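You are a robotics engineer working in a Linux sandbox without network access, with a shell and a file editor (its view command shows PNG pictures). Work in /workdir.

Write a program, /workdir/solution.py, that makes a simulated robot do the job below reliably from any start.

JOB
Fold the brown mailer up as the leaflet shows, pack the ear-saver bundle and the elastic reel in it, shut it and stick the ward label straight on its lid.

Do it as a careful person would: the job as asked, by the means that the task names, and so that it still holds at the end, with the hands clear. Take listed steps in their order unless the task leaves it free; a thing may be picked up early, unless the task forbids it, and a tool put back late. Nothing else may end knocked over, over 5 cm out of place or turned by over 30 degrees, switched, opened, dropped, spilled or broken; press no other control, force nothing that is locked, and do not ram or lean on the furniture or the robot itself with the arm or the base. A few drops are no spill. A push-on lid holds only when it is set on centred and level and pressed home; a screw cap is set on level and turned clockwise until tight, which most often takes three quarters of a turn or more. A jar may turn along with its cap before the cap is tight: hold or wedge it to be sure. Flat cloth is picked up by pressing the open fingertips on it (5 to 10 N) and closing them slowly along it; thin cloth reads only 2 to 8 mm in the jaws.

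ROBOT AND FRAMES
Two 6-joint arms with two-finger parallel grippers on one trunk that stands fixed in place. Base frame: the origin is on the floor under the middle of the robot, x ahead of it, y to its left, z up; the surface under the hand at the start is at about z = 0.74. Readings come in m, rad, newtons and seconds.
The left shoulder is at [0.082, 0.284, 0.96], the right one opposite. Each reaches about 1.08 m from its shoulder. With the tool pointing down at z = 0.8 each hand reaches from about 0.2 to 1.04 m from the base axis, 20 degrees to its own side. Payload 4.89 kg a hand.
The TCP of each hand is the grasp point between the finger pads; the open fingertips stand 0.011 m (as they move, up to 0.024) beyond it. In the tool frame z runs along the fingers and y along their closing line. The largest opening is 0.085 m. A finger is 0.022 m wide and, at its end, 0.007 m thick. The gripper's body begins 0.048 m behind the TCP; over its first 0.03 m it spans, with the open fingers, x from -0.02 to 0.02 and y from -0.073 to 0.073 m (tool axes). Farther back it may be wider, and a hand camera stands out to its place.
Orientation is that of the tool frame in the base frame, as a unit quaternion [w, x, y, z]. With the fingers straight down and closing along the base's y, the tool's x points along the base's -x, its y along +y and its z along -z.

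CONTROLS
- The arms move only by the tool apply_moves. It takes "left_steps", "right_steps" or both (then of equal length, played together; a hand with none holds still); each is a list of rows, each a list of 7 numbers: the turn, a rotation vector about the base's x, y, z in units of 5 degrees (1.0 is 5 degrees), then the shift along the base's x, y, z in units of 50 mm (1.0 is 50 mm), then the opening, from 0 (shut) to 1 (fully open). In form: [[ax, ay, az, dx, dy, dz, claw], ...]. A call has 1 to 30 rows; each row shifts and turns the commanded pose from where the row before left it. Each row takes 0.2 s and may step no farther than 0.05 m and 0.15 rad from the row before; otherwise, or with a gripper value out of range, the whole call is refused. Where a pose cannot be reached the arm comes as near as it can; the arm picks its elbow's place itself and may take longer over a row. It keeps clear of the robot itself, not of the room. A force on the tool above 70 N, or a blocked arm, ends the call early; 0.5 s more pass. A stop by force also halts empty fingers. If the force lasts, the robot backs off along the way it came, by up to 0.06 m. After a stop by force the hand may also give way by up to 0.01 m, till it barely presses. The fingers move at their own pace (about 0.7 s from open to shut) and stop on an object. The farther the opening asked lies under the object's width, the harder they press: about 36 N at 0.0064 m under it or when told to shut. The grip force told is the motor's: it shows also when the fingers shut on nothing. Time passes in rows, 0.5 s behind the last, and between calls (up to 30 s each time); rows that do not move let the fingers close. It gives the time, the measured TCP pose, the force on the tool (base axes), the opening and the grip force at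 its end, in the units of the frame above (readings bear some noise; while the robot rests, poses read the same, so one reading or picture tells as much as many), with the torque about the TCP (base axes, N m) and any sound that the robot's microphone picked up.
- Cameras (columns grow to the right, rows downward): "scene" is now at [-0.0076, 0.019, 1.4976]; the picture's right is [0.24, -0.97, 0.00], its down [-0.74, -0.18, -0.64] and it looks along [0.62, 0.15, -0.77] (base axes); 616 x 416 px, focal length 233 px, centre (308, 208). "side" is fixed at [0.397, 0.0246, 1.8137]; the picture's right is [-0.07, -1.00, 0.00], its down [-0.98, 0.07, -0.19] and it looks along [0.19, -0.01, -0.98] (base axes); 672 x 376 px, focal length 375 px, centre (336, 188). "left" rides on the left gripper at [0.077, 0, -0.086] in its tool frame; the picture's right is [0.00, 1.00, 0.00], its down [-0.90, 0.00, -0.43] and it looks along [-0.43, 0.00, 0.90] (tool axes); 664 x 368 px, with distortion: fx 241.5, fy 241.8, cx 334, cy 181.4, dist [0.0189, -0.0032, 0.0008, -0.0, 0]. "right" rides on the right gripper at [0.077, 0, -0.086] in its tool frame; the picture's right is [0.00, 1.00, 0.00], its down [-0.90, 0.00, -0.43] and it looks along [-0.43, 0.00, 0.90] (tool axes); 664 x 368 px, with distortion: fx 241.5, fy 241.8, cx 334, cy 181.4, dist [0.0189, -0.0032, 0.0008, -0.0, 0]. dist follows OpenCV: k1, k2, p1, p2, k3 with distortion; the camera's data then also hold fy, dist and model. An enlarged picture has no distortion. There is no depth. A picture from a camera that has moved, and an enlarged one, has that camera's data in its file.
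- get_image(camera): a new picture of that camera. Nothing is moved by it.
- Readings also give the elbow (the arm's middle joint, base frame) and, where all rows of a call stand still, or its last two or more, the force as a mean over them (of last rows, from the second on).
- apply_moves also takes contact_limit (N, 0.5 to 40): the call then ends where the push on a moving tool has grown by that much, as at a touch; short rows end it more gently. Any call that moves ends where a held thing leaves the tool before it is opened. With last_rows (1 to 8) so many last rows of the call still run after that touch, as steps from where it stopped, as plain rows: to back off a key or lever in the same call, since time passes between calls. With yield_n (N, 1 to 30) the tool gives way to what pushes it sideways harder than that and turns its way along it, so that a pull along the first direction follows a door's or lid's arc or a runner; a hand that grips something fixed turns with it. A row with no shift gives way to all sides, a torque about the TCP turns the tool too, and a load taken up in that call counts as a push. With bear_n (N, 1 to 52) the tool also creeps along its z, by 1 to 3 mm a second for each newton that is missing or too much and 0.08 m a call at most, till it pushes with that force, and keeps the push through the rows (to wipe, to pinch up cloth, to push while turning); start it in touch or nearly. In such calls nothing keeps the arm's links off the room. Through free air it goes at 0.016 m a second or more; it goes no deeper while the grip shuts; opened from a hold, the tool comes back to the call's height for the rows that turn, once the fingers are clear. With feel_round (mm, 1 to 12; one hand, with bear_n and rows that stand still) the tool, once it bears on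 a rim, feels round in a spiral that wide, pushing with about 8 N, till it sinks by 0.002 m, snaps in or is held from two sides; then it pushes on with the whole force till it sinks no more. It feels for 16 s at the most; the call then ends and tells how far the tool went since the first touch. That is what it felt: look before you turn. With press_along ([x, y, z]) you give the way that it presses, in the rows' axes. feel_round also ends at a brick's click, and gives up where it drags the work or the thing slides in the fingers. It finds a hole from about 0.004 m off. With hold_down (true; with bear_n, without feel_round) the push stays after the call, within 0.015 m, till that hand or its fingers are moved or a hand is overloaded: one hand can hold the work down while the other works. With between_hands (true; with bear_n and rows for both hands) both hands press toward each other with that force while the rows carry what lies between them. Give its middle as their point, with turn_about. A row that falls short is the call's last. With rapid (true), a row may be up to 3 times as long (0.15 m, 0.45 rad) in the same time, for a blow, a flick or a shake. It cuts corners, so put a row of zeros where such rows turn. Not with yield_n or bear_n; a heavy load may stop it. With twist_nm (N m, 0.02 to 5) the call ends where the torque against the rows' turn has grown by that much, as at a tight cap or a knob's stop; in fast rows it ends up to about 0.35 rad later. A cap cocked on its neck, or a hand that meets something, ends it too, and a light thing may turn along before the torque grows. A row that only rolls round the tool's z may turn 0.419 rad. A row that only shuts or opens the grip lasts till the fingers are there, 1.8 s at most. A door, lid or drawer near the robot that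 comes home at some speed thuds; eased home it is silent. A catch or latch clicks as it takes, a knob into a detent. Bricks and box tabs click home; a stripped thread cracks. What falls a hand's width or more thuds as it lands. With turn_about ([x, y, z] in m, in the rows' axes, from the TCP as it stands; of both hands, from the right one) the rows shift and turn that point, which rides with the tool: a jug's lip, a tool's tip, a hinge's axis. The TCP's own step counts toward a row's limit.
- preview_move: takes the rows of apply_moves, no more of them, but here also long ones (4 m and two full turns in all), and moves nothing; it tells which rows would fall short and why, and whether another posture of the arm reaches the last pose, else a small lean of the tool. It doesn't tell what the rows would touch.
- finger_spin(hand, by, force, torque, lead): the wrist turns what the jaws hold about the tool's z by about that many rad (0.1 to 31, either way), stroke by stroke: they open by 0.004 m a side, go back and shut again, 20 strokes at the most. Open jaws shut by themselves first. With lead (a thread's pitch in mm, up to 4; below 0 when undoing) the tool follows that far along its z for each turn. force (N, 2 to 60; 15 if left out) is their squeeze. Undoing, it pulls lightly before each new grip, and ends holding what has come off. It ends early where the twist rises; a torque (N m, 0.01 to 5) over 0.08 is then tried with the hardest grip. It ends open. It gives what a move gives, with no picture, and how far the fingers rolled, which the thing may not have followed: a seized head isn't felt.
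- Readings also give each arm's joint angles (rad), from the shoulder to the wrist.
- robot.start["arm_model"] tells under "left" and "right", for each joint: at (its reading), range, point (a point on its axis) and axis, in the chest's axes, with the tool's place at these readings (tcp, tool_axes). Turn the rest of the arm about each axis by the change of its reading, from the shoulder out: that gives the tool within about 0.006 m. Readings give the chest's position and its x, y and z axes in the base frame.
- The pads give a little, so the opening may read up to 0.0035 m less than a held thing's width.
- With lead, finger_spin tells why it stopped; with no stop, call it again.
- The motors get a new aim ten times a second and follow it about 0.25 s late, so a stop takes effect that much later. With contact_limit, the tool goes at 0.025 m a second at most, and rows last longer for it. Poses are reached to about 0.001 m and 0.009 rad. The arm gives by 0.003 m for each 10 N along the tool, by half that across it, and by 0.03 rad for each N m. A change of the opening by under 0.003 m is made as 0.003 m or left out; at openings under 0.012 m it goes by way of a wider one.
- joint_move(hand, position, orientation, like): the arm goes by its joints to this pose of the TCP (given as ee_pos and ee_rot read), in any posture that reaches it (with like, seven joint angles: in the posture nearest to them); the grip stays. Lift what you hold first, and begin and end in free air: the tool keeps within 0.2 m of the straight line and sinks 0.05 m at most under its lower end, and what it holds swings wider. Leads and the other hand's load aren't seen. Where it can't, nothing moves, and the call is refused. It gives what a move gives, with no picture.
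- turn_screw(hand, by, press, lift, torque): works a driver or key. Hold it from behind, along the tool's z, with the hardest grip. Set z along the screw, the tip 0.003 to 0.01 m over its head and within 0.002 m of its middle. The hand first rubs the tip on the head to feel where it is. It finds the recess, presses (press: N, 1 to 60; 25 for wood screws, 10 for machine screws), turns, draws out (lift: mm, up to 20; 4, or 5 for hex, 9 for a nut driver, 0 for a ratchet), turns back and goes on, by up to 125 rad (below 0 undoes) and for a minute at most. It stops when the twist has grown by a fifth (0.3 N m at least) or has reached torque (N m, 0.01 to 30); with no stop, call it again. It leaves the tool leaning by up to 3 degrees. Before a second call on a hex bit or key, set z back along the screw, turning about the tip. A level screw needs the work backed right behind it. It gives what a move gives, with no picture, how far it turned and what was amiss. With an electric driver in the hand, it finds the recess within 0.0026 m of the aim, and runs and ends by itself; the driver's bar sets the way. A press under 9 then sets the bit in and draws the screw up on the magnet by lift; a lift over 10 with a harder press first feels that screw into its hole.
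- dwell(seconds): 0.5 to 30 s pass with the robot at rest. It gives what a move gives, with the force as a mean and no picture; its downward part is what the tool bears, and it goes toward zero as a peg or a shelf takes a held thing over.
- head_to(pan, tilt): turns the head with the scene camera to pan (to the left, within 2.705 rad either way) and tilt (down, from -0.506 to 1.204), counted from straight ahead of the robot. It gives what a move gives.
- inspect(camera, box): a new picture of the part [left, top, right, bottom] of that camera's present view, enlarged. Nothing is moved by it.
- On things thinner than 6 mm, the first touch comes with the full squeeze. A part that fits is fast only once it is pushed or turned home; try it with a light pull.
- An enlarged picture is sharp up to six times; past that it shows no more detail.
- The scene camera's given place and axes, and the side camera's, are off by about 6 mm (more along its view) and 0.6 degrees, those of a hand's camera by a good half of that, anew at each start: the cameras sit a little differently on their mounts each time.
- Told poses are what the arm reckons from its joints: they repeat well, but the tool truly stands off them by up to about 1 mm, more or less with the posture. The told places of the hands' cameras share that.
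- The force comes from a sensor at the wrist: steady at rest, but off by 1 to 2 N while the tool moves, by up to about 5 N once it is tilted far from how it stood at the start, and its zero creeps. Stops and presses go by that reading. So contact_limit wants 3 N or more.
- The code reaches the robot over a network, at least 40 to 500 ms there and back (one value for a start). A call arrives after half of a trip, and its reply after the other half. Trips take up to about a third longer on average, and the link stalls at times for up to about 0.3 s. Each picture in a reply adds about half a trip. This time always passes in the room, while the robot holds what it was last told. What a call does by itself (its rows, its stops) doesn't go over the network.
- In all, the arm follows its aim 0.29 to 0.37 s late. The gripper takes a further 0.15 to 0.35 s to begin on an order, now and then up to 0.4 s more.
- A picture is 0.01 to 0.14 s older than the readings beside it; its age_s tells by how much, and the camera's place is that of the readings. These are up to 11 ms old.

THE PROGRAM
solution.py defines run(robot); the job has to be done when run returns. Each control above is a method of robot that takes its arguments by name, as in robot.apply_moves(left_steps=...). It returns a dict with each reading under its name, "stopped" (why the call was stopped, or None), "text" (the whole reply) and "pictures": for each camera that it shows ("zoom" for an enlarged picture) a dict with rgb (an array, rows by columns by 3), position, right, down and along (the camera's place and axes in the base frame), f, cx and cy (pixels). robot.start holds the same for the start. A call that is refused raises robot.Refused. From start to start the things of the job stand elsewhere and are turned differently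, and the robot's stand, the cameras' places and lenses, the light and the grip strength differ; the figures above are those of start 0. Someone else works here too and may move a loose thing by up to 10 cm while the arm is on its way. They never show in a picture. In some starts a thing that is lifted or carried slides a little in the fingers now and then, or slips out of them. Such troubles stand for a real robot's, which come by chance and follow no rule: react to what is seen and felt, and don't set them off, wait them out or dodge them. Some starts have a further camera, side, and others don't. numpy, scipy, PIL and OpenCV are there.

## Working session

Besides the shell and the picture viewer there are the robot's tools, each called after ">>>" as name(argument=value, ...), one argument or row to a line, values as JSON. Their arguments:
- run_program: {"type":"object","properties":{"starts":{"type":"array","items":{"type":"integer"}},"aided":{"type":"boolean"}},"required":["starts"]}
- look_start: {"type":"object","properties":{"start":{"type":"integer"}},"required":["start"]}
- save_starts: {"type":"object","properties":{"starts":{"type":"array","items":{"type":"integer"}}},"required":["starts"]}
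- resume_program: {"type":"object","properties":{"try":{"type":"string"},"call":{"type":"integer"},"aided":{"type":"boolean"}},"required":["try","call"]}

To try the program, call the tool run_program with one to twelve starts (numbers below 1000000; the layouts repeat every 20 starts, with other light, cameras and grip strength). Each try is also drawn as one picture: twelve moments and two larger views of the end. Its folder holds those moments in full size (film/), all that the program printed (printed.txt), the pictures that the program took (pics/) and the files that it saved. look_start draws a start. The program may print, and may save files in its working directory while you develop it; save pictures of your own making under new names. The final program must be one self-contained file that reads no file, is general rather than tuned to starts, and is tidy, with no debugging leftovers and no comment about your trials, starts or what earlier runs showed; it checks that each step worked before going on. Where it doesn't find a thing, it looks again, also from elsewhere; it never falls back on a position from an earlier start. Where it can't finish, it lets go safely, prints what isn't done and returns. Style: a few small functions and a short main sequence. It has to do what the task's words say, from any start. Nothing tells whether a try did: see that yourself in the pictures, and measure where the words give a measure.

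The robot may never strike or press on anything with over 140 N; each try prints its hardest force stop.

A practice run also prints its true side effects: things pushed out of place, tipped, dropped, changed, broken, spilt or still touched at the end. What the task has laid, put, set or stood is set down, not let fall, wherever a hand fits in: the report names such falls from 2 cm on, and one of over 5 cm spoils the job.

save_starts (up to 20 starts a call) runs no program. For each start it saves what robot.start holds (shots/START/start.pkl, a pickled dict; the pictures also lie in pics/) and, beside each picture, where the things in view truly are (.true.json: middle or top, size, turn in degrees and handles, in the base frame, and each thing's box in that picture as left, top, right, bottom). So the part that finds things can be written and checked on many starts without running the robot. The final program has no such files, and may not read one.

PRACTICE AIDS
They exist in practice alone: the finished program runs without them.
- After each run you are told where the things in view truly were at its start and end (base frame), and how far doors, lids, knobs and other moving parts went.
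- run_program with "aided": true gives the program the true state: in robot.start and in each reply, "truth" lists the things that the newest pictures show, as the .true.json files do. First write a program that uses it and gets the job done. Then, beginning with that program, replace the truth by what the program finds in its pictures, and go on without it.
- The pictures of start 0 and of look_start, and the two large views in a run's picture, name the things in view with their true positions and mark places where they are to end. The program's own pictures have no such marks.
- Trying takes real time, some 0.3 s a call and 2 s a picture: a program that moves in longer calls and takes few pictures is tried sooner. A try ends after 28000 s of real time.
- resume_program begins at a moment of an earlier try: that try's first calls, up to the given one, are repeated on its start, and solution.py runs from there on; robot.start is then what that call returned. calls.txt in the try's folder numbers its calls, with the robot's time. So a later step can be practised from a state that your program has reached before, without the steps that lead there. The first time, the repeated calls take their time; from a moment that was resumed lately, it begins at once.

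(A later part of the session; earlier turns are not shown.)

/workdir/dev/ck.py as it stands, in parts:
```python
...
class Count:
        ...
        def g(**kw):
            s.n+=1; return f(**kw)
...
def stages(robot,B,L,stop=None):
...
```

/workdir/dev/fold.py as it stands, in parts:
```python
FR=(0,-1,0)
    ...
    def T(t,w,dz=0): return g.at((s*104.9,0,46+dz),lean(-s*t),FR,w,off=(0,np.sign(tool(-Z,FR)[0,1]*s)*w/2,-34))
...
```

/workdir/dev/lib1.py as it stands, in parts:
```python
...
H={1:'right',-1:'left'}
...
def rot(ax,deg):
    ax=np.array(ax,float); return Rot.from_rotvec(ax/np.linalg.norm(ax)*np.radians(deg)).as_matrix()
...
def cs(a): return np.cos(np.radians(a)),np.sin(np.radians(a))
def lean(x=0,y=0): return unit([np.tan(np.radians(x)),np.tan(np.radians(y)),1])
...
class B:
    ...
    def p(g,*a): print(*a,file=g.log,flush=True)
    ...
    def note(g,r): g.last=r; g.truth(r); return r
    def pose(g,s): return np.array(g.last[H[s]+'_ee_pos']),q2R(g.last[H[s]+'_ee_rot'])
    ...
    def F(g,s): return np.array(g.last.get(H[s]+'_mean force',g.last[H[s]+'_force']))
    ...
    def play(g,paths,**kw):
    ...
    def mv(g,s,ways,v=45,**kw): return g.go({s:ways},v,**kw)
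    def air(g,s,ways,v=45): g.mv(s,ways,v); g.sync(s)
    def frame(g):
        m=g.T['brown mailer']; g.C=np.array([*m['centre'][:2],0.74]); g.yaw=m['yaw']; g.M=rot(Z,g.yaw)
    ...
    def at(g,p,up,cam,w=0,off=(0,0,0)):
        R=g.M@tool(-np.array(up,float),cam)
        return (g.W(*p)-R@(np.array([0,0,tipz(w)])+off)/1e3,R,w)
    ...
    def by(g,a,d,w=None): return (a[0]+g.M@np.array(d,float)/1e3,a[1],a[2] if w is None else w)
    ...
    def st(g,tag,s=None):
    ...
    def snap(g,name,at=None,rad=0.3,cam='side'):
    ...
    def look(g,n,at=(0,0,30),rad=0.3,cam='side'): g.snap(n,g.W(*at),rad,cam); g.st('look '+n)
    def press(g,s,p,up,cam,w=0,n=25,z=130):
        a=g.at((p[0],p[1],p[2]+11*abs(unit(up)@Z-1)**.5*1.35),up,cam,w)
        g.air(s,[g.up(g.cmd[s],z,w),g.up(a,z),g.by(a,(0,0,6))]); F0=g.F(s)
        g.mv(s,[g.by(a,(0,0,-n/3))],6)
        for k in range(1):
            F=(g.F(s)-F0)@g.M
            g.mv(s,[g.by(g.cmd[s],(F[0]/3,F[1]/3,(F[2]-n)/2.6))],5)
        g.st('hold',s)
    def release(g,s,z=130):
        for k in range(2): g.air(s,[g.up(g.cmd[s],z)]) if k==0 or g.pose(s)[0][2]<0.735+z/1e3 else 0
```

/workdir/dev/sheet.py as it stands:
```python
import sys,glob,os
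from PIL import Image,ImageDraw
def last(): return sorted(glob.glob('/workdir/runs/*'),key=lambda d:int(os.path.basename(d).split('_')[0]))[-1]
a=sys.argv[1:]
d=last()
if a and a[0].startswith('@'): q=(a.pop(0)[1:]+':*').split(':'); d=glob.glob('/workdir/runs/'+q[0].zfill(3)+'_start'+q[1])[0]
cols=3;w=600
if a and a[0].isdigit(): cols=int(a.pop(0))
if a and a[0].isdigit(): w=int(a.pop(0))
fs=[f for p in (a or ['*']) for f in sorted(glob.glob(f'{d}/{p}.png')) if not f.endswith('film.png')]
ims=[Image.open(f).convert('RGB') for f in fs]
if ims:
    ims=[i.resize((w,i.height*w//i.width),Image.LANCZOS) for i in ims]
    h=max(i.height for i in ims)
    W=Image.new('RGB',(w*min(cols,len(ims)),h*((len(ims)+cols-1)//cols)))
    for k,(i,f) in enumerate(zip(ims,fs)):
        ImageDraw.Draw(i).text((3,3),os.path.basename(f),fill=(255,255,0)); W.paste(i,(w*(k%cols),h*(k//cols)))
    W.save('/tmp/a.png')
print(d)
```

View /tmp/a.png

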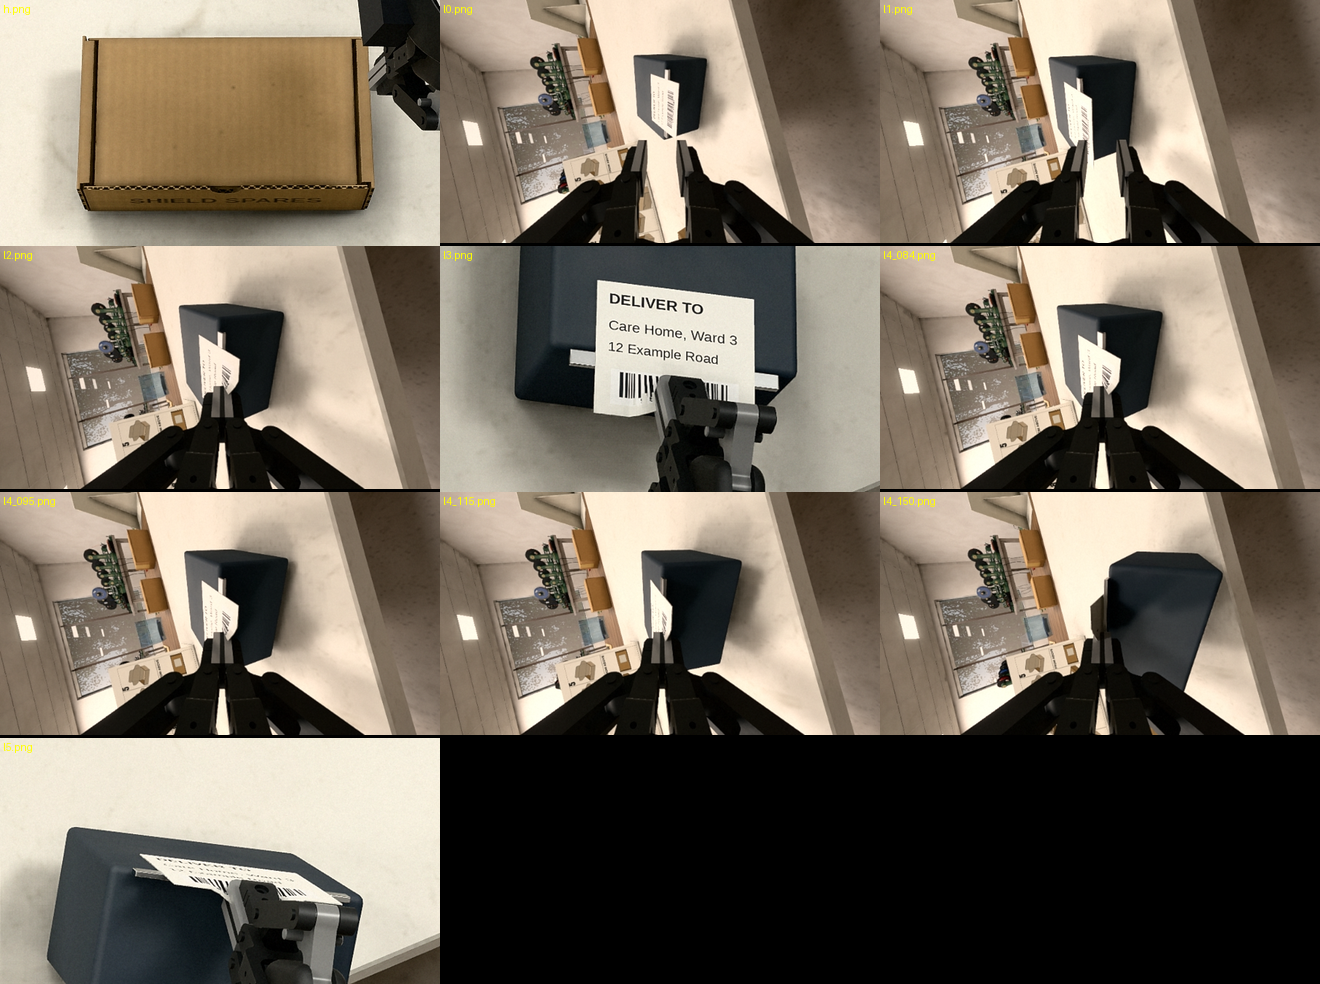

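```bash
cd /workdir/dev
cat > g3.py <<'E'
def lab(g,tag,s=1):
    g.snap('',g.T['ward label']['centre'],0.05); t=g.T['ward label']; p,R=g.pose(s); f=lambda v:' '.join('%.1f'%a for a in v)
    fd=g.T['label feeder']
    g.p(tag,'F',f((g.F(s)-g.F0)@g.M),'w%.1f'%(g.last[H[s]+'_width']*1e3),'label',f((np.array(t['centre'])-g.C)@g.M*1e3),t['tilt'],t['foot_top_z'],'feeder',f((np.array(fd['centre'])-g.C)@g.M*1e3),fd['tilt'])
def fetch(g,s=1):
    g.air(s,[(np.array([.5,-.4,1.05]),g.cmd[s][1],24)]); g.snap('',[.8,-.29,.8],0.1)
    t=g.T['ward label']; g.C=np.array([*t['centre'][:2],0.74]); g.M=rot(Z,t['yaw']); v=VAR%3
    def P(a,d,w,dy=0,dz=0):
        c,k=cs(a); return g.at((0,-11.5-d*c+dy,75.5+d*k+dz),(0,-c,k),(s,0,0),w)
    a0=24; d=(15,11,15)[v]
    g.air(s,[g.at((0,-90,170),Z,(s,0,0),24),P(a0,d,24,-50,30),P(a0,d,24,-25,-3)])
    if v==0:
        r=g.r.inspect(camera='right',box=[250,90,420,230]); Image.fromarray(r['pictures']['zoom']['rgb']).save('z0.png')
    g.mv(s,[P(a0,d,24,0,-3)],8); g.F0=g.F(s)
    g.play({s:[P(a0,d,w) for w in(12,0,0,0)]}); lab(g,'grip')
    if v==0: W=[P(a0,d,0,-k) for k in(1.5,3,5,8,12,20)]
    if v==1: W=[P(a,d,0) for a in(45,65,85)]+[P(85,d,0,k*.3,k) for k in(1.5,3,5,8,14,22)]
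    if v==2: W=[P(45,d,0)]+[P(45,d,0,k*.3,k) for k in(1.5,3,5,8,14,22)]
    for i,w in enumerate(W):
        g.mv(s,[w],4); lab(g,i)
        if i>=len(W)-3: r=g.r.inspect(camera='right',box=[230,110,440,250]); Image.fromarray(r['pictures']['zoom']['rgb']).save('z%d.png'%i)
def run(robot):
    stages(robot,B,[('fetch',lambda g:(g.frame(),fetch(g)))])
E
./mk lib1.py ck.py g3.py
```

```text
(no output)
```

>>> run_program(
  starts=[194,214,234],
  aided=true,
)

```text
start 194: the program ran to its end; ended at 24 s after 23 calls; force stops 0; side effects: sp label is still touched; picture: runs/037_start194/film.png
truly, at the start (base frame, m): brown mailer middle [0.561, -0.001, 0.741], turned -65.0 degrees; ear-saver bundle middle [0.587, 0.301, 0.749], turned 50.0 degrees; brown mailer inside top [0.564, 0.001, 0.743], turned -65.0 degrees; elastic reel middle [0.515, 0.365, 0.749], turned -49.0 degrees; ward label middle [0.782, -0.295, 0.815], turned -75.0 degrees; brown mailer right front ear middle [0.534, -0.15, 0.741], turned to -0.0 degrees (shut 90.0, open 0.0); brown mailer right outer wall middle [0.617, -0.123, 0.741], turned to -0.0 degrees (shut 90.0, open 0.0); brown mailer right wall top middle [0.632, -0.155, 0.741], turned to 0.0 degrees (shut 90.0, open 0.0); brown mailer front wall middle [0.481, -0.037, 0.741], turned to 0.0 degrees (shut 90.0, open 0.0); brown mailer right inner wall middle [0.646, -0.186, 0.741], turned to 0.0 degrees (shut 90.0, open 0.0); brown mailer left back ear middle [0.587, 0.149, 0.741], turned to 0.0 degrees (shut 90.0, open 0.0); brown mailer left inner wall middle [0.475, 0.185, 0.741], turned to 0.0 degrees (shut 90.0, open 0.0); brown mailer left lid wing middle [0.671, 0.177, 0.741], turned to 0.0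 degrees (shut 90.0, open 0.0); brown mailer left wall top middle [0.49, 0.154, 0.741], turned to 0.0 degrees (shut 90.0, open 0.0); brown mailer right back ear middle [0.692, -0.078, 0.741], turned to 0.0 degrees (shut 90.0, open 0.0); brown mailer left outer wall middle [0.504, 0.122, 0.741], turned to -0.0 degrees (shut 90.0, open 0.0)
truly, at the end (base frame, m): brown mailer middle [0.561, -0.001, 0.741], turned -65.0 degrees; ear-saver bundle middle [0.587, 0.301, 0.749], turned 50.0 degrees; brown mailer inside top [0.564, 0.001, 0.743], turned -65.0 degrees; elastic reel middle [0.515, 0.365, 0.749], turned -49.0 degrees; ward label middle [0.767, -0.298, 0.82], turned -76.0 degrees; label feeder middle [0.813, -0.286, 0.777], turned -76.0 degrees; brown mailer right inner wall middle [0.646, -0.186, 0.741], turned to 0.0 degrees (shut 90.0, open 0.0); brown mailer right wall top middle [0.632, -0.155, 0.741], turned to 0.0 degrees (shut 90.0, open 0.0); brown mailer right outer wall middle [0.617, -0.123, 0.741], turned to -0.0 degrees (shut 90.0, open 0.0); brown mailer right back ear middle [0.692, -0.078, 0.741], turned to 0.0 degrees (shut 90.0, open 0.0); brown mailer right front ear middle [0.534, -0.15, 0.741], turned to -0.0 degrees (shut 90.0, open 0.0); brown mailer left back ear middle [0.587, 0.149, 0.741], turned to 0.0 degrees (shut 90.0, open 0.0); brown mailer left inner wall middle [0.475, 0.185, 0.741], turned to 0.0 degrees (shut 90.0, open 0.0); brown mailer left lid wing middle [0.671, 0.177, 0.741], turned to 0.0 degrees (shut 90.0, open 0.0); brown mailer right lid wing middle [0.768, -0.032, 0.741], turned to 0.0 degrees (shut 90.0, open 0.0); brown mailer left wall top middle [0.49, 0.154, 0.741], turned to 0.0 degrees (shut 90.0,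 open 0.0)
truly, parts that move: brown mailer right front ear turns from 90 (shut) to 0 (open) degrees: -0 at the start, -0 to -0 on the way, -0 at the end; brown mailer right outer wall turns from 90 (shut) to 0 (open) degrees: -0 at the start, -0 to -0 on the way, -0 at the end; brown mailer right wall top turns from 90 (shut) to 0 (open) degrees: 0 at the start, 0 to 0 on the way, 0 at the end; brown mailer front wall turns from 90 (shut) to 0 (open) degrees: 0 at the start, 0 to 0 on the way, 0 at the end; brown mailer right inner wall turns from 90 (shut) to 0 (open) degrees: 0 at the start, 0 to 0 on the way, 0 at the end; brown mailer left back ear turns from 90 (shut) to 0 (open) degrees: 0 at the start, 0 to 0 on the way, 0 at the end; brown mailer left inner wall turns from 90 (shut) to 0 (open) degrees: 0 at the start, 0 to 0 on the way, 0 at the end; brown mailer left lid wing turns from 90 (shut) to 0 (open) degrees: 0 at the start, 0 to 0 on the way, 0 at the end

start 214: the program ran to its end; ended at 27 s after 28 calls; force stops 0; side effects: sp label is still touched; picture: runs/037_start214/film.png
truly, at the start (base frame, m): brown mailer middle [0.561, 0.0, 0.741], turned -65.0 degrees; ear-saver bundle middle [0.587, 0.301, 0.749], turned 50.0 degrees; brown mailer inside top [0.564, 0.001, 0.743], turned -65.0 degrees; elastic reel middle [0.514, 0.365, 0.749], turned -49.0 degrees; ward label middle [0.782, -0.294, 0.815], turned -75.0 degrees; label feeder middle [0.828, -0.282, 0.777], turned -75.0 degrees; brown mailer right inner wall middle [0.646, -0.186, 0.741], turned to 0.0 degrees (shut 90.0, open 0.0); brown mailer right wall top middle [0.632, -0.155, 0.741], turned to 0.0 degrees (shut 90.0, open 0.0); brown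 mailer right outer wall middle [0.617, -0.123, 0.741], turned to -0.0 degrees (shut 90.0, open 0.0); brown mailer right front ear middle [0.534, -0.15, 0.741], turned to -0.0 degrees (shut 90.0, open 0.0); brown mailer right back ear middle [0.692, -0.078, 0.741], turned to 0.0 degrees (shut 90.0, open 0.0); brown mailer left lid wing middle [0.671, 0.177, 0.741], turned to 0.0 degrees (shut 90.0, open 0.0); brown mailer left back ear middle [0.587, 0.149, 0.741], turned to 0.0 degrees (shut 90.0, open 0.0); brown mailer left inner wall middle [0.475, 0.185, 0.741], turned to 0.0 degrees (shut 90.0, open 0.0); brown mailer left wall top middle [0.49, 0.154, 0.741], turned to 0.0 degrees (shut 90.0, open 0.0); brown mailer left outer wall middle [0.504, 0.122, 0.741], turned to -0.0 degrees (shut 90.0, open 0.0)
truly, at the end (base frame, m): brown mailer middle [0.561, 0.0, 0.741], turned -65.0 degrees; ear-saver bundle middle [0.587, 0.301, 0.749], turned 50.0 degrees; brown mailer inside top [0.564, 0.001, 0.743], turned -65.0 degrees; elastic reel middle [0.514, 0.365, 0.749], turned -49.0 degrees; ward label middle [0.788, -0.293, 0.834], turned -75.0 degrees; label feeder middle [0.831, -0.281, 0.782], turned -75.0 degrees; brown mailer right inner wall middle [0.646, -0.186, 0.741], turned to 0.0 degrees (shut 90.0, open 0.0); brown mailer right wall top middle [0.632, -0.155, 0.741], turned to 0.0 degrees (shut 90.0, open 0.0); brown mailer right back ear middle [0.692, -0.078, 0.741], turned to 0.0 degrees (shut 90.0, open 0.0); brown mailer right outer wall middle [0.617, -0.123, 0.741], turned to -0.0 degrees (shut 90.0, open 0.0); brown mailer right lid wing middle [0.768, -0.032, 0.741], turned to 0.0 degrees (shut 90.0, open 0.0); brown mailer right front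 ear middle [0.534, -0.15, 0.741], turned to -0.0 degrees (shut 90.0, open 0.0); brown mailer left lid wing middle [0.671, 0.177, 0.741], turned to 0.0 degrees (shut 90.0, open 0.0); brown mailer left back ear middle [0.587, 0.149, 0.741], turned to 0.0 degrees (shut 90.0, open 0.0); brown mailer left inner wall middle [0.475, 0.185, 0.741], turned to 0.0 degrees (shut 90.0, open 0.0); brown mailer left wall top middle [0.49, 0.154, 0.741], turned to 0.0 degrees (shut 90.0, open 0.0)
truly, parts that move: brown mailer right inner wall turns from 90 (shut) to 0 (open) degrees: 0 at the start, 0 to 0 on the way, 0 at the end; brown mailer right wall top turns from 90 (shut) to 0 (open) degrees: 0 at the start, 0 to 0 on the way, 0 at the end; brown mailer right outer wall turns from 90 (shut) to 0 (open) degrees: -0 at the start, -0 to -0 on the way, -0 at the end; brown mailer right front ear turns from 90 (shut) to 0 (open) degrees: -0 at the start, -0 to -0 on the way, -0 at the end; brown mailer right back ear turns from 90 (shut) to 0 (open) degrees: 0 at the start, 0 to 0 on the way, 0 at the end; brown mailer left lid wing turns from 90 (shut) to 0 (open) degrees: 0 at the start, 0 to 0 on the way, 0 at the end; brown mailer left back ear turns from 90 (shut) to 0 (open) degrees: 0 at the start, 0 to 0 on the way, 0 at the end; brown mailer left inner wall turns from 90 (shut) to 0 (open) degrees: 0 at the start, 0 to 0 on the way, 0 at the end

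start 234: the program ran to its end; ended at 23 s after 24 calls; force stops 0; side effects: sp label is still touched; picture: runs/037_start234/film.png
truly, at the start (base frame, m): brown mailer middle [0.561, -0.001, 0.741], turned -65.0 degrees; ear-saver bundle middle [0.587, 0.301, 0.749], turned 50.0 degrees; brown mailer inside top [0.564, 0.001, 0.743], turned -65.0 degrees; elastic reel middle [0.515, 0.365, 0.749], turned -49.0 degrees; ward label middle [0.782, -0.295, 0.815], turned -75.0 degrees; brown mailer right wall top middle [0.632, -0.155, 0.741], turned to 0.0 degrees (shut 90.0, open 0.0); brown mailer right front ear middle [0.534, -0.15, 0.741], turned to -0.0 degrees (shut 90.0, open 0.0); brown mailer right inner wall middle [0.646, -0.186, 0.741], turned to 0.0 degrees (shut 90.0, open 0.0); brown mailer right outer wall middle [0.617, -0.123, 0.741], turned to -0.0 degrees (shut 90.0, open 0.0); brown mailer right back ear middle [0.692, -0.078, 0.741], turned to 0.0 degrees (shut 90.0, open 0.0); small stock carton middle [0.7, 0.544, 0.785], turned -45.0 degrees; brown mailer front wall middle [0.481, -0.037, 0.741], turned to 0.0 degrees (shut 90.0, open 0.0); leaflet middle [0.918, 0.241, 0.873], turned -44.0 degrees; brown mailer back wall middle [0.641, 0.036, 0.741], turned to -0.0 degrees (shut 90.0, open 0.0); label feeder middle [0.828, -0.283, 0.777], turned -75.0 degrees; brown mailer right lid wing middle [0.768, -0.032, 0.741], turned to 0.0 degrees (shut 90.0, open 0.0)
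truly, at the end (base frame, m): brown mailer middle [0.561, -0.001, 0.741], turned -65.0 degrees; ear-saver bundle middle [0.587, 0.301, 0.749], turned 50.0 degrees; brown mailer inside top [0.564, 0.001, 0.743], turned -65.0 degrees; elastic reel middle [0.515, 0.365, 0.749], turned -49.0 degrees; ward label middle [0.79, -0.293, 0.836], turned -75.0 degrees; label feeder middle [0.831, -0.282, 0.785], turned -75.0 degrees; brown mailer right inner wall middle [0.646, -0.186, 0.741], turned to 0.0 degrees (shut 90.0, open 0.0); brown mailer right wall top middle [0.632, -0.155, 0.741], turned to 0.0 degrees (shut 90.0, open 0.0); brown mailer right outer wall middle [0.617, -0.123, 0.741], turned to -0.0 degrees (shut 90.0, open 0.0); brown mailer right back ear middle [0.692, -0.078, 0.741], turned to 0.0 degrees (shut 90.0, open 0.0); brown mailer right front ear middle [0.534, -0.15, 0.741], turned to -0.0 degrees (shut 90.0, open 0.0); brown mailer right lid wing middle [0.768, -0.032, 0.741], turned to 0.0 degrees (shut 90.0, open 0.0); small stock carton middle [0.7, 0.544, 0.785], turned -45.0 degrees; leaflet middle [0.918, 0.241, 0.873], turned -44.0 degrees; brown mailer left lid wing middle [0.671, 0.177, 0.741], turned to 0.0 degrees (shut 90.0, open 0.0); brown mailer back wall middle [0.641, 0.036, 0.741], turned to -0.0 degrees (shut 90.0, open 0.0)
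truly, parts that move: brown mailer right wall top turns from 90 (shut) to 0 (open) degrees: 0 at the start, 0 to 0 on the way, 0 at the end; brown mailer right front ear turns from 90 (shut) to 0 (open) degrees: -0 at the start, -0 to -0 on the way, -0 at the end; brown mailer right inner wall turns from 90 (shut) to 0 (open) degrees: 0 at the start, 0 to 0 on the way, 0 at the end; brown mailer right outer wall turns from 90 (shut) to 0 (open) degrees: -0 at the start, -0 to -0 on the way, -0 at the end; brown mailer right back ear turns from 90 (shut) to 0 (open) degrees: 0 at the start, 0 to 0 on the way, 0 at the end; brown mailer front wall turns from 90 (shut) to 0 (open) degrees: 0 at the start, 0 to 0 on the way, 0 at the end; brown mailer back wall turns from 90 (shut) to 0 (open) degrees: -0 at the start, -0 to -0 on the way, -0 at the end; brown mailer right lid wing turns from 90 (shut) to 0 (open) degrees: 0 at the start, 0 to 0 on the way, 0 at the end
```

```bash
cd /workdir; dev/lq; python - <<'E'
import glob
from PIL import Image
fs=sorted(glob.glob('/workdir/runs/037*/z*.png')); print(fs)
W=Image.new('RGB',(4*336,3*188))
for k,f in enumerate(fs): W.paste(Image.open(f).resize((336,188)),(k%4*336,k//4*188))
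W.save('/tmp/a.png')
E
```

```text
## 037_start194
grip F 1.0 1.9 1.5 w0.3 label 0.0 0.0 80.0 0 [0.815, 0.825] feeder 0.3 47.5 37.0 0
0 F 1.1 2.1 2.0 w0.3 label 0.0 0.0 80.0 0 [0.815, 0.825] feeder 0.3 47.5 37.0 0
1 F 0.4 9.0 0.7 w0.3 label 0.0 0.0 80.0 0 [0.815, 0.825] feeder 0.3 47.5 37.0 0
2 F 1.3 13.1 0.0 w0.3 label -0.3 -1.0 80.0 0 [0.815, 0.825] feeder 0.3 47.5 37.0 0
3 F 0.6 16.0 -0.7 w0.3 label -0.8 -2.9 79.0 1 [0.814, 0.824] feeder 0.1 46.6 39.0 1
4 F 1.8 15.3 -0.3 w0.3 label -0.8 -7.0 78.0 4 [0.812, 0.824] feeder 0.2 43.4 41.0 4
5 F 0.1 13.0 -0.4 w0.3 label -1.0 -15.3 80.0 0 [0.815, 0.825] feeder -0.4 33.2 37.0 0
== fetch call 23 t=24.2 wall=79
## 037_start214
grip F 0.2 0.5 -0.0 w0.4 label 0.0 0.0 80.0 0 [0.815, 0.825] feeder 0.3 47.5 37.0 0
0 F -0.1 -0.3 -1.3 w0.4 label 0.0 0.0 84.0 0 [0.815, 0.832] feeder 0.3 47.5 37.0 0
1 F -0.1 -1.4 -1.6 w0.4 label 0.0 0.0 86.0 0 [0.815, 0.837] feeder 0.3 47.5 37.0 0
2 F -2.0 -0.1 -1.2 w0.4 label 0.0 0.0 87.0 0 [0.815, 0.839] feeder 0.3 47.5 37.0 0
3 F -3.0 -2.5 -3.5 w0.4 label 0.0 0.0 87.0 0 [0.815, 0.839] feeder 0.3 47.5 37.0 0
4 F -3.0 -3.0 -3.2 w0.4 label 0.0 0.0 87.0 0 [0.815, 0.839] feeder 0.3 47.5 37.0 0
5 F -3.2 -5.7 -4.0 w0.4 label 0.0 0.0 87.0 0 [0.815, 0.839] feeder 0.3 47.5 37.0 0
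6 F -1.2 -6.2 -6.1 w0.8 label 0.0 0.0 87.0 0 [0.815, 0.839] feeder 0.3 47.5 37.0 0
7 F -3.3 -4.3 -8.2 w0.8 label 0.5 1.9 90.0 1 [0.817, 0.842] feeder 0.6 48.5 39.0 1
8 F -2.4 -0.5 -10.7 w0.4 label 0.6 6.1 94.0 4 [0.821, 0.848] feeder 0.1 50.7 42.0 4
== fetch call 28 t=26.7 wall=84
## 037_start234
grip F 0.3 0.7 0.2 w0.4 label 0.0 0.0 80.0 0 [0.815, 0.825] feeder 0.3 47.5 37.0 0
0 F 0.8 -0.6 1.1 w0.4 label 0.0 0.0 84.0 0 [0.815, 0.832] feeder 0.3 47.5 37.0 0
1 F 0.2 -1.5 -2.5 w0.4 label 0.0 0.0 84.0 0 [0.815, 0.833] feeder 0.3 47.5 37.0 0
2 F -0.2 -1.7 -5.8 w0.8 label 0.0 0.0 84.0 0 [0.815, 0.833] feeder 0.3 47.5 37.0 0
3 F -0.7 -1.6 -8.4 w0.8 label 0.0 0.0 85.0 0 [0.815, 0.834] feeder 0.3 47.5 37.0 0
4 F -0.3 0.6 -11.1 w1.2 label -0.7 1.2 86.0 1 [0.816, 0.836] feeder -0.4 48.8 38.0 1
5 F -0.4 3.0 -12.8 w0.8 label 0.3 5.1 91.0 4 [0.82, 0.841] feeder -0.1 49.7 41.0 4
6 F 0.6 6.6 -15.8 w0.8 label 0.1 8.2 96.0 7 [0.824, 0.848] feeder 0.1 50.7 45.0 7
== fetch call 24 t=22.7 wall=70
['/workdir/runs/037_start194/z0.png', '/workdir/runs/037_start194/z3.png', '/workdir/runs/037_start194/z4.png', '/workdir/runs/037_start194/z5.png', '/workdir/runs/037_start214/z6.png', '/workdir/runs/037_start214/z7.png', '/workdir/runs/037_start214/z8.png', '/workdir/runs/037_start234/z4.png', '/workdir/runs/037_start234/z5.png', '/workdir/runs/037_start234/z6.png']
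```

View /tmp/a.png

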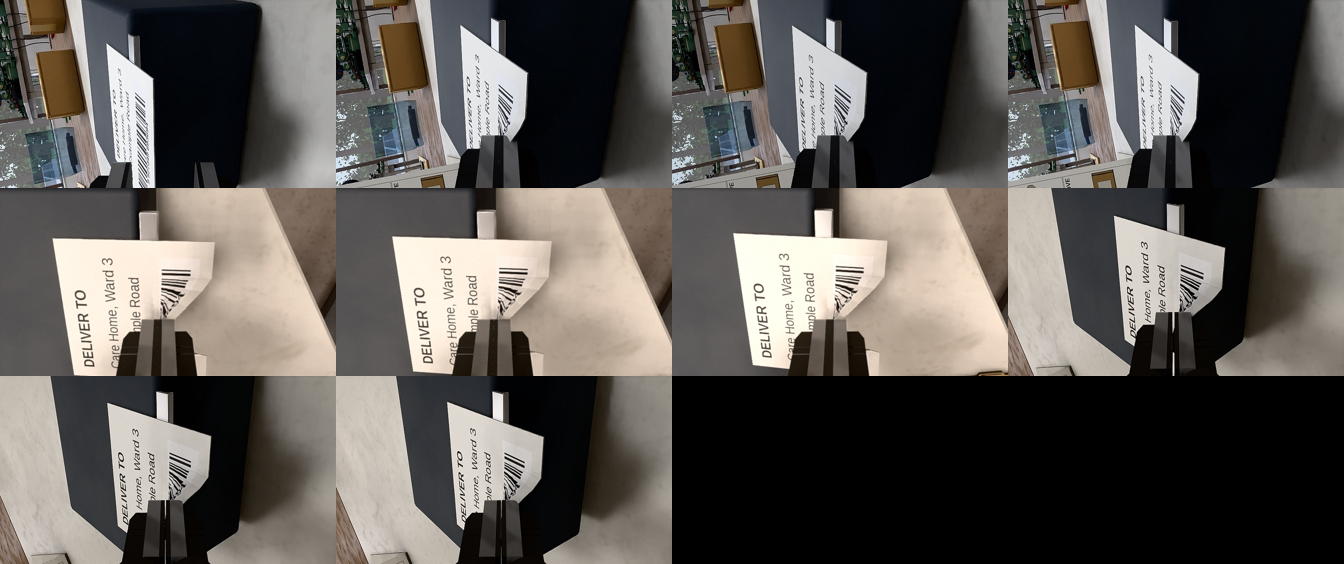

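```bash
cd /workdir/dev
python - <<'E'
s=open('g3.py').read()
s=s[:s.index('def fetch')]+'''
def fetch(g,s=1):
    g.air(s,[(np.array([.5,-.4,1.05]),g.cmd[s][1],24)]); g.snap('',[.8,-.29,.8],0.1)
    def fr(): t=g.T['ward label']; g.C=np.array([*t['centre'][:2],0.74]); g.M=rot(Z,t['yaw'])
    def P(a,d,w,dy=0,dz=0,x=0,yaw=0):
        c,k=cs(a); R=rot(Z,yaw); return g.at((x,-11.5-d*c+dy,75.5+d*k+dz),R@(0,-c,k),R@(s,0,0),w)
    def zoom(n): r=g.r.inspect(camera='right',box=[230,100,440,240]); Image.fromarray(r['pictures']['zoom']['rgb']).save('z%s.png'%n)
    def take(x):
        fr(); g.air(s,[P(24,9,24,-30,-3,x)]); g.mv(s,[P(24,9,24,0,-3,x)],8); g.F0=g.F(s); g.play({s:[P(24,9,w,x=x) for w in(12,0,0,0)]}); lab(g,'grip')
    def drop(x): g.mv(s,[P(24,9,0,x=x)],6); g.play({s:[P(24,9,w,0,-2,x) for w in(12,24,24)]}); lab(g,'open'); g.air(s,[P(24,9,24,-30,-3,x)],8); lab(g,'out')
    fr(); g.air(s,[g.at((0,-90,170),Z,(s,0,0),24),P(24,9,24,-50,30)])
    take(27)
    for i,w in enumerate([P(a,9,0,x=27) for a in(45,70)]+[P(70,9,0,k*.3,k,27-k*.4) for k in(3,6,10,15)]): g.mv(s,[w],4); lab(g,'c%d'%i)
    zoom('a'); drop(27); take(0)
    for k in(5,10,14): g.mv(s,[P(24,9,0,0,-k)],4); lab(g,'d%d'%k)
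    zoom('b'); g.mv(s,[P(24,9,0)],4)
    g.mv(s,[P(45,9,0,1,5)],4); g.note(g.r.dwell(seconds=15)); lab(g,'wait'); g.mv(s,[P(24,9,0)],4)
    g.press(-s,(0,70,75),lean(-25,0),FR,n=40,z=220)
    for k in(3,6,9,12,15,18,22): g.mv(s,[P(24,9,0,-k*.7,k*.7)],4); lab(g,'h%d'%k)
    zoom('c')
def run(robot):
    stages(robot,B,[('fetch',lambda g:(g.frame(),fetch(g)))])
'''
open('g4.py','w').write(s)
E
./mk lib1.py ck.py g4.py
```

```text
(no output)
```

>>> run_program(
  starts=[194],
  aided=true,
)

```text
start 194: the program ran to its end; ended at 63 s after 41 calls; force stops 0; side effects: sp label is still touched; picture: runs/038_start194/film.png
truly, at the start (base frame, m): brown mailer middle [0.561, -0.001, 0.741], turned -65.0 degrees; ear-saver bundle middle [0.587, 0.301, 0.749], turned 50.0 degrees; brown mailer inside top [0.564, 0.001, 0.743], turned -65.0 degrees; elastic reel middle [0.515, 0.365, 0.749], turned -49.0 degrees; ward label middle [0.782, -0.295, 0.815], turned -75.0 degrees; brown mailer right front ear middle [0.534, -0.15, 0.741], turned to -0.0 degrees (shut 90.0, open 0.0); brown mailer right outer wall middle [0.617, -0.123, 0.741], turned to -0.0 degrees (shut 90.0, open 0.0); brown mailer right wall top middle [0.632, -0.155, 0.741], turned to 0.0 degrees (shut 90.0, open 0.0); brown mailer front wall middle [0.481, -0.037, 0.741], turned to 0.0 degrees (shut 90.0, open 0.0); brown mailer right inner wall middle [0.646, -0.186, 0.741], turned to 0.0 degrees (shut 90.0, open 0.0); brown mailer left back ear middle [0.587, 0.149, 0.741], turned to 0.0 degrees (shut 90.0, open 0.0); brown mailer left inner wall middle [0.475, 0.185, 0.741], turned to 0.0 degrees (shut 90.0, open 0.0); brown mailer left lid wing middle [0.671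, 0.177, 0.741], turned to 0.0 degrees (shut 90.0, open 0.0); brown mailer left wall top middle [0.49, 0.154, 0.741], turned to 0.0 degrees (shut 90.0, open 0.0); brown mailer right back ear middle [0.692, -0.078, 0.741], turned to 0.0 degrees (shut 90.0, open 0.0); brown mailer left outer wall middle [0.504, 0.122, 0.741], turned to -0.0 degrees (shut 90.0, open 0.0)
truly, at the end (base frame, m): brown mailer middle [0.561, -0.001, 0.741], turned -65.0 degrees; ear-saver bundle middle [0.587, 0.301, 0.749], turned 50.0 degrees; brown mailer inside top [0.564, 0.001, 0.743], turned -65.0 degrees; elastic reel middle [0.515, 0.365, 0.749], turned -49.0 degrees; ward label middle [0.783, -0.294, 0.82], turned -76.0 degrees; label feeder middle [0.827, -0.283, 0.777], turned -76.0 degrees; brown mailer right inner wall middle [0.646, -0.186, 0.741], turned to 0.0 degrees (shut 90.0, open 0.0); brown mailer right wall top middle [0.632, -0.155, 0.741], turned to 0.0 degrees (shut 90.0, open 0.0); brown mailer right outer wall middle [0.617, -0.123, 0.741], turned to -0.0 degrees (shut 90.0, open 0.0); brown mailer right back ear middle [0.692, -0.078, 0.741], turned to 0.0 degrees (shut 90.0, open 0.0); brown mailer right front ear middle [0.534, -0.15, 0.741], turned to -0.0 degrees (shut 90.0, open 0.0); brown mailer right lid wing middle [0.768, -0.032, 0.741], turned to 0.0 degrees (shut 90.0, open 0.0); brown mailer left back ear middle [0.587, 0.149, 0.741], turned to 0.0 degrees (shut 90.0, open 0.0); brown mailer left inner wall middle [0.475, 0.185, 0.741], turned to 0.0 degrees (shut 90.0, open 0.0); brown mailer left lid wing middle [0.671, 0.177, 0.741], turned to 0.0 degrees (shut 90.0, open 0.0); brown mailer left wall top middle [0.49, 0.154, 0.741], turned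 to 0.0 degrees (shut 90.0, open 0.0)
truly, parts that move: brown mailer right front ear turns from 90 (shut) to 0 (open) degrees: -0 at the start, -0 to -0 on the way, -0 at the end; brown mailer right outer wall turns from 90 (shut) to 0 (open) degrees: -0 at the start, -0 to -0 on the way, -0 at the end; brown mailer right wall top turns from 90 (shut) to 0 (open) degrees: 0 at the start, 0 to 0 on the way, 0 at the end; brown mailer front wall turns from 90 (shut) to 0 (open) degrees: 0 at the start, 0 to 0 on the way, 0 at the end; brown mailer right inner wall turns from 90 (shut) to 0 (open) degrees: 0 at the start, 0 to 0 on the way, 0 at the end; brown mailer left back ear turns from 90 (shut) to 0 (open) degrees: 0 at the start, 0 to 0 on the way, 0 at the end; brown mailer left inner wall turns from 90 (shut) to 0 (open) degrees: 0 at the start, 0 to 0 on the way, 0 at the end; brown mailer left lid wing turns from 90 (shut) to 0 (open) degrees: 0 at the start, 0 to 0 on the way, 0 at the end
```

```bash
cd /workdir; dev/lq; python dev/sheet.py 2 600 'z?'
```

```text
## 038_start194
grip F -0.1 1.5 0.4 w0.3 label -1.0 0.3 80.0 0 [0.815, 0.825] feeder 0.3 47.5 37.0 0
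c0 F -0.5 1.9 0.3 w0.3 label -1.4 2.4 84.0 0 [0.815, 0.832] feeder 0.3 47.5 37.0 0
c1 F 0.8 3.7 1.1 w0.3 label -3.8 5.2 86.0 0 [0.815, 0.838] feeder 0.3 47.5 37.0 0
c2 F 1.9 -1.7 -4.4 w0.3 label -3.8 5.2 87.0 0 [0.815, 0.838] feeder 0.3 47.5 37.0 0
c3 F 1.6 1.8 -0.5 w0.3 label -5.5 6.6 89.0 12 [0.815, 0.843] feeder 0.3 47.5 37.0 0
c4 F 0.9 1.3 0.1 w0.3 label -6.2 7.9 91.0 17 [0.815, 0.847] feeder 0.3 47.5 37.0 0
c5 F 1.1 1.5 0.4 w0.3 label -8.8 9.6 94.0 23 [0.815, 0.852] feeder 0.3 47.5 37.0 0
open F 0.7 0.4 -0.3 w24.1 label -0.4 2.2 76.0 0 [0.815, 0.817] feeder 0.3 47.5 37.0 0
out F -0.7 0.7 0.5 w24.1 label -0.4 2.2 76.0 0 [0.815, 0.817] feeder 0.3 47.5 37.0 0
grip F -0.1 1.5 0.2 w0.3 label 0.0 0.0 80.0 0 [0.815, 0.825] feeder -0.0 45.4 37.0 0
d5 F 0.8 0.2 9.8 w0.3 label 0.0 0.0 80.0 0 [0.815, 0.824] feeder -0.0 45.4 37.0 0
d10 F -1.8 1.4 19.4 w0.3 label 0.0 0.0 79.0 0 [0.815, 0.824] feeder -0.0 45.4 37.0 0
d14 F 0.5 1.7 27.2 w0.9 label 0.0 0.0 79.0 0 [0.815, 0.823] feeder -0.0 45.4 37.0 0
wait F -0.0 0.9 -10.2 w0.3 label 0.2 1.0 85.0 1 [0.816, 0.834] feeder -0.0 45.4 39.0 1
g.press(-s,(0,70,75),lean(-25,0),FR,n=40,z=220) ^^ NameError: name 'FR' is not defined. Did you mean: 'fr'?
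/workdir/runs/038_start194
```

```bash
cd /workdir/dev
python - <<'E'
s=open('g3.py').read()
s=s[:s.index('def fetch')].replace("fd=g.T['label feeder']","").replace(",'feeder',f((np.array(fd['centre'])-g.C)@g.M*1e3),fd['tilt']",",t['yaw']-g.yaw,t['size']")+'''
def zoom(g,n): r=g.r.inspect(camera='right',box=[190,70,480,260]); Image.fromarray(r['pictures']['zoom']['rgb']).save('z%s.png'%n)
def fetch(g,s=1):
    g.air(s,[g.at((300,-100,200),Z,(s,0,0),24)]); g.snap('',[.8,-.29,.8],0.1)
    t=g.T['ward label']; g.C=np.array([*t['centre'][:2],0.74]); g.yaw=t['yaw']; g.M=rot(Z,t['yaw'])
    def P(a,d,w,dy=0,dz=0,x=0):
        c,k=cs(a); return g.at((x,-11.5-d*c+dy,75.5+d*k+dz),(0,-c,k),(s,0,0),w)
    g.air(s,[g.at((0,-90,170),Z,(s,0,0),24),P(24,9,24,-50,30,27),P(24,9,24,-30,-3,27)]); g.mv(s,[P(24,9,24,0,-3,27)],8); g.F0=g.F(s); g.play({s:[P(24,9,w,x=27) for w in(12,0,0,0)]}); lab(g,'grip')
    g.mv(s,[P(a,9,0,x=27) for a in(45,60)],4)
    for k in(6,15,25,35,50,65,80): g.mv(s,[P(60,9,0,k*.3,k,27-k*.4)],4); lab(g,k)
    zoom(g,'a'); g.mv(s,[P(30,9,0,-20,100,0)],10); lab(g,'free'); zoom(g,'b')
def stick(g,s=1):
    g.look('',(0,0,60),0.5); g.frame()
    def P(a,w,dy=0,dz=0):
        c,k=cs(a); return g.at((27+12,-11.5-9*c+dy,63+6.5*c+dz+1),(0,-c,k),(s,0,0),w)
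    g.air(s,[P(30,0,-10,90)],30); lab(g,'over'); g.look('y0',(0,0,80),0.12)
    for dz in(50,35,22,12,5,0): g.mv(s,[P(30,0,dz*.1,dz)],5); lab(g,dz)
    zoom(g,'c')
    a=g.at((4,14,62),lean(-20,0),FR); g.air(-s,[g.by(a,(-40,0,70)),g.by(a,(0,0,12))]); g.mv(-s,[g.by(a,(0,0,-3))],5); g.st('press',-s); lab(g,'pr'); g.look('y1',(0,0,66),0.1)
    b=g.cmd[s]; g.play({s:[(b[0]+b[1][:,1]*np.sign(b[1][2,1])*w/2e3,b[1],w) for w in(8,16,16)]}); lab(g,'open'); b=g.cmd[s]
    g.mv(s,[g.by(b,(0,-30,8))],5); lab(g,'out'); g.air(s,[g.by(b,(80,-90,90))]); g.release(-s,120); g.air(-s,[g.at((-200,-60,180),Z,FR)]); lab(g,'left'); g.look('y2',(0,0,66),0.1)
def run(robot):
    stages(robot,B,[('home',None),('fetch',fetch),('stick',stick)])
'''
open('g4.py','w').write(s)
E
./mk lib1.py ck.py fold.py g4.py
```

```text
(no output)
```

>>> resume_program(
  try="036_start174",
  call=209,
  aided=true,
)

```text
start 174: the program ran to its end; ended at 508 s after 57 calls; force stops 0; side effects: none; picture: runs/039_start174/film.png
truly, at the start (base frame, m): brown mailer middle [0.561, -0.001, 0.741], turned -65.0 degrees; ear-saver bundle middle [0.587, 0.301, 0.749], turned 50.0 degrees; brown mailer inside top [0.564, 0.001, 0.743], turned -65.0 degrees; elastic reel middle [0.515, 0.365, 0.749], turned -49.0 degrees; ward label middle [0.782, -0.295, 0.815], turned -75.0 degrees; small stock carton middle [0.7, 0.544, 0.785], turned -45.0 degrees; brown mailer right front ear middle [0.534, -0.15, 0.741], turned to -0.0 degrees (shut 90.0, open 0.0); brown mailer right outer wall middle [0.617, -0.123, 0.741], turned to -0.0 degrees (shut 90.0, open 0.0); brown mailer right wall top middle [0.632, -0.155, 0.741], turned to 0.0 degrees (shut 90.0, open 0.0); brown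 mailer right inner wall middle [0.646, -0.186, 0.741], turned to 0.0 degrees (shut 90.0, open 0.0); brown mailer front wall middle [0.481, -0.037, 0.741], turned to 0.0 degrees (shut 90.0, open 0.0); brown mailer right back ear middle [0.692, -0.078, 0.741], turned to 0.0 degrees (shut 90.0, open 0.0); leaflet middle [0.918, 0.241, 0.873], turned -44.0 degrees; brown mailer left lid wing middle [0.671, 0.177, 0.741], turned to 0.0 degrees (shut 90.0, open 0.0); brown mailer back wall middle [0.641, 0.036, 0.741], turned to -0.0 degrees (shut 90.0, open 0.0); brown mailer left back ear middle [0.587, 0.149, 0.741], turned to 0.0 degrees (shut 90.0, open 0.0)
truly, at the end (base frame, m): ear-saver bundle middle [0.561, -0.002, 0.752], turned 113.0 degrees; ward label middle [0.592, -0.004, 0.804], turned -68.0 degrees; brown mailer right wall top middle [0.624, -0.085, 0.805], turned to 85.6 degrees (shut 90.0, open 0.0); brown mailer right front ear middle [0.595, -0.098, 0.772], turned to 89.5 degrees (shut 90.0, open 0.0); brown mailer left wall top middle [0.546, 0.099, 0.805], turned to 84.6 degrees (shut 90.0, open 0.0); brown mailer right lid wing middle [0.62, -0.073, 0.78], turned to 103.2 degrees (shut 90.0, open 0.0); brown mailer right outer wall middle [0.625, -0.088, 0.773], turned to 89.6 degrees (shut 90.0, open 0.0); brown mailer right inner wall middle [0.622, -0.082, 0.774], turned to 93.8 degrees (shut 90.0, open 0.0); brown mailer front wall middle [0.533, -0.015, 0.773], turned to 89.4 degrees (shut 90.0, open 0.0); brown mailer left front ear middle [0.517, 0.087, 0.772], turned to 89.5 degrees (shut 90.0, open 0.0); brown mailer tuck flap middle [0.535, -0.014, 0.772], turned to 88.1 degrees (shut 90.0, open 0.0); brown mailer left outer wall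 middle [0.545, 0.102, 0.773], turned to 89.6 degrees (shut 90.0, open 0.0); brown mailer left inner wall middle [0.547, 0.096, 0.774], turned to 94.7 degrees (shut 90.0, open 0.0); brown mailer lid middle [0.585, 0.007, 0.802], turned to 91.5 degrees (shut 90.0, open 0.0); brown mailer left lid wing middle [0.552, 0.087, 0.78], turned to 103.2 degrees (shut 90.0, open 0.0); brown mailer back wall middle [0.636, 0.029, 0.773], turned to 90.9 degrees (shut 90.0, open 0.0)
truly, parts that move: brown mailer right front ear turns from 90 (shut) to 0 (open) degrees: -0 at the start, -0 to 89.5 on the way, 89.5 at the end; brown mailer right outer wall turns from 90 (shut) to 0 (open) degrees: -0 at the start, -0 to 89.6 on the way, 89.6 at the end; brown mailer right wall top turns from 90 (shut) to 0 (open) degrees: 0 at the start, 0 to 85.6 on the way, 85.6 at the end; brown mailer right inner wall turns from 90 (shut) to 0 (open) degrees: 0 at the start, 0 to 93.8 on the way, 93.8 at the end; brown mailer front wall turns from 90 (shut) to 0 (open) degrees: 0 at the start, 0 to 89.4 on the way, 89.4 at the end; brown mailer right back ear turns from 90 (shut) to 0 (open) degrees: 0 at the start, 0 to 0 on the way, 0 at the end; brown mailer left lid wing turns from 90 (shut) to 0 (open) degrees: 0 at the start, 0 to 103.2 on the way, 103.2 at the end; brown mailer back wall turns from 90 (shut) to 0 (open) degrees: -0 at the start, -0 to 90.9 on the way, 90.9 at the end
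```

```bash
cd /workdir; dev/lq; python dev/sheet.py 3 440 'z?' 'y?'
```

```text
## 039_start174
grip F 0.0 0.3 -0.3 w0.4 label -1.0 0.3 80.0 0 [0.815, 0.825] 0.0 [0.076, 0.07, 0.0]
6 F 2.6 -4.9 -8.7 w0.4 label -2.8 4.9 87.0 0 [0.816, 0.838] 0.0 [0.076, 0.07, 0.0]
15 F -0.2 -1.7 -0.6 w0.4 label -7.8 9.3 92.0 21 [0.815, 0.85] -1.0 [0.076, 0.07, 0.0]
25 F 0.3 -1.1 -0.9 w0.4 label -9.8 9.9 97.0 33 [0.815, 0.86] -1.0 [0.076, 0.07, 0.0]
35 F 0.2 -1.7 -0.7 w0.4 label -13.9 9.9 102.0 47 [0.815, 0.87] 0.0 [0.076, 0.07, 0.0]
50 F 0.3 -1.3 -0.6 w0.4 label -18.5 8.1 113.0 64 [0.82, 0.885] 2.0 [0.076, 0.07, 0.0]
65 F 0.6 -1.4 -1.0 w0.4 label -24.5 12.8 128.0 64 [0.835, 0.9] 2.0 [0.076, 0.07, 0.0]
80 F 0.3 -1.7 -0.9 w0.4 label -29.5 17.2 143.0 64 [0.85, 0.915] 2.0 [0.076, 0.07, 0.0]
free F 0.0 -0.2 0.2 w0.4 label -24.4 -21.4 165.0 38 [0.882, 0.928] 2.0 [0.076, 0.07, 0.0]
== fetch call 235 t=474.4 wall=116
look   llw=103 l=92 rlw=103 tf=88 box(-343 -113 1 8 0)
over F 0.2 0.1 -0.1 w0.4 label 14.2 -12.6 144.0 38 [0.86, 0.907] 2.0 [0.076, 0.07, 0.0]
look y0  llw=103 l=92 rlw=103 tf=88 box(0 0 1 0 0)
50 F 0.3 -0.6 -0.3 w0.4 label 13.3 3.1 105.0 38 [0.821, 0.868] 2.0 [0.076, 0.07, 0.0]
35 F 0.4 0.0 0.4 w0.4 label 12.9 2.1 90.0 38 [0.806, 0.853] 2.0 [0.076, 0.07, 0.0]
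22 F 0.4 -0.1 -0.3 w0.4 label 12.7 4.4 82.0 26 [0.805, 0.838] 0.0 [0.076, 0.07, 0.0]
12 F 0.2 -0.4 -0.1 w0.4 label 11.8 4.8 77.0 15 [0.805, 0.829] -1.0 [0.076, 0.07, 0.0]
5 F 0.7 -0.5 0.3 w0.4 label 12.7 4.4 74.0 7 [0.805, 0.822] -1.0 [0.076, 0.07, 0.0]
0 F -0.1 0.0 -0.7 w0.4 label 12.3 3.5 69.0 2 [0.803, 0.816] -1.0 [0.076, 0.07, 0.0]
press tip[3.9 13.8 65.9] F[-3.6 -2.4 15.9] w0 O[0.7 4.7 -1.4] llw=103 l=92 rlw=103 tf=88 box(0 0 1 0 0)
pr F 1.2 1.8 -2.5 w0.4 label 12.3 3.5 69.0 2 [0.802, 0.816] -1.0 [0.076, 0.07, 0.0]
look y1  llw=103 l=92 rlw=103 tf=88 box(0 0 1 0 0)
open F 0.8 -0.2 -0.1 w16.0 label 12.7 4.4 70.0 2 [0.802, 0.817] -1.0 [0.076, 0.07, 0.0]
out F 0.1 -0.2 0.6 w16.0 label 13.3 3.1 64.0 2 [0.802, 0.806] -1.0 [0.076, 0.07, 0.0]
left F 0.4 0.4 -0.1 w16.0 label 13.3 3.1 64.0 2 [0.802, 0.806] -1.0 [0.076, 0.07, 0.0]
look y2  llw=103 l=92 rlw=103 tf=88 box(0 0 1 0 0)
== stick call 266 t=507.7 wall=265
/workdir/runs/039_start174
```

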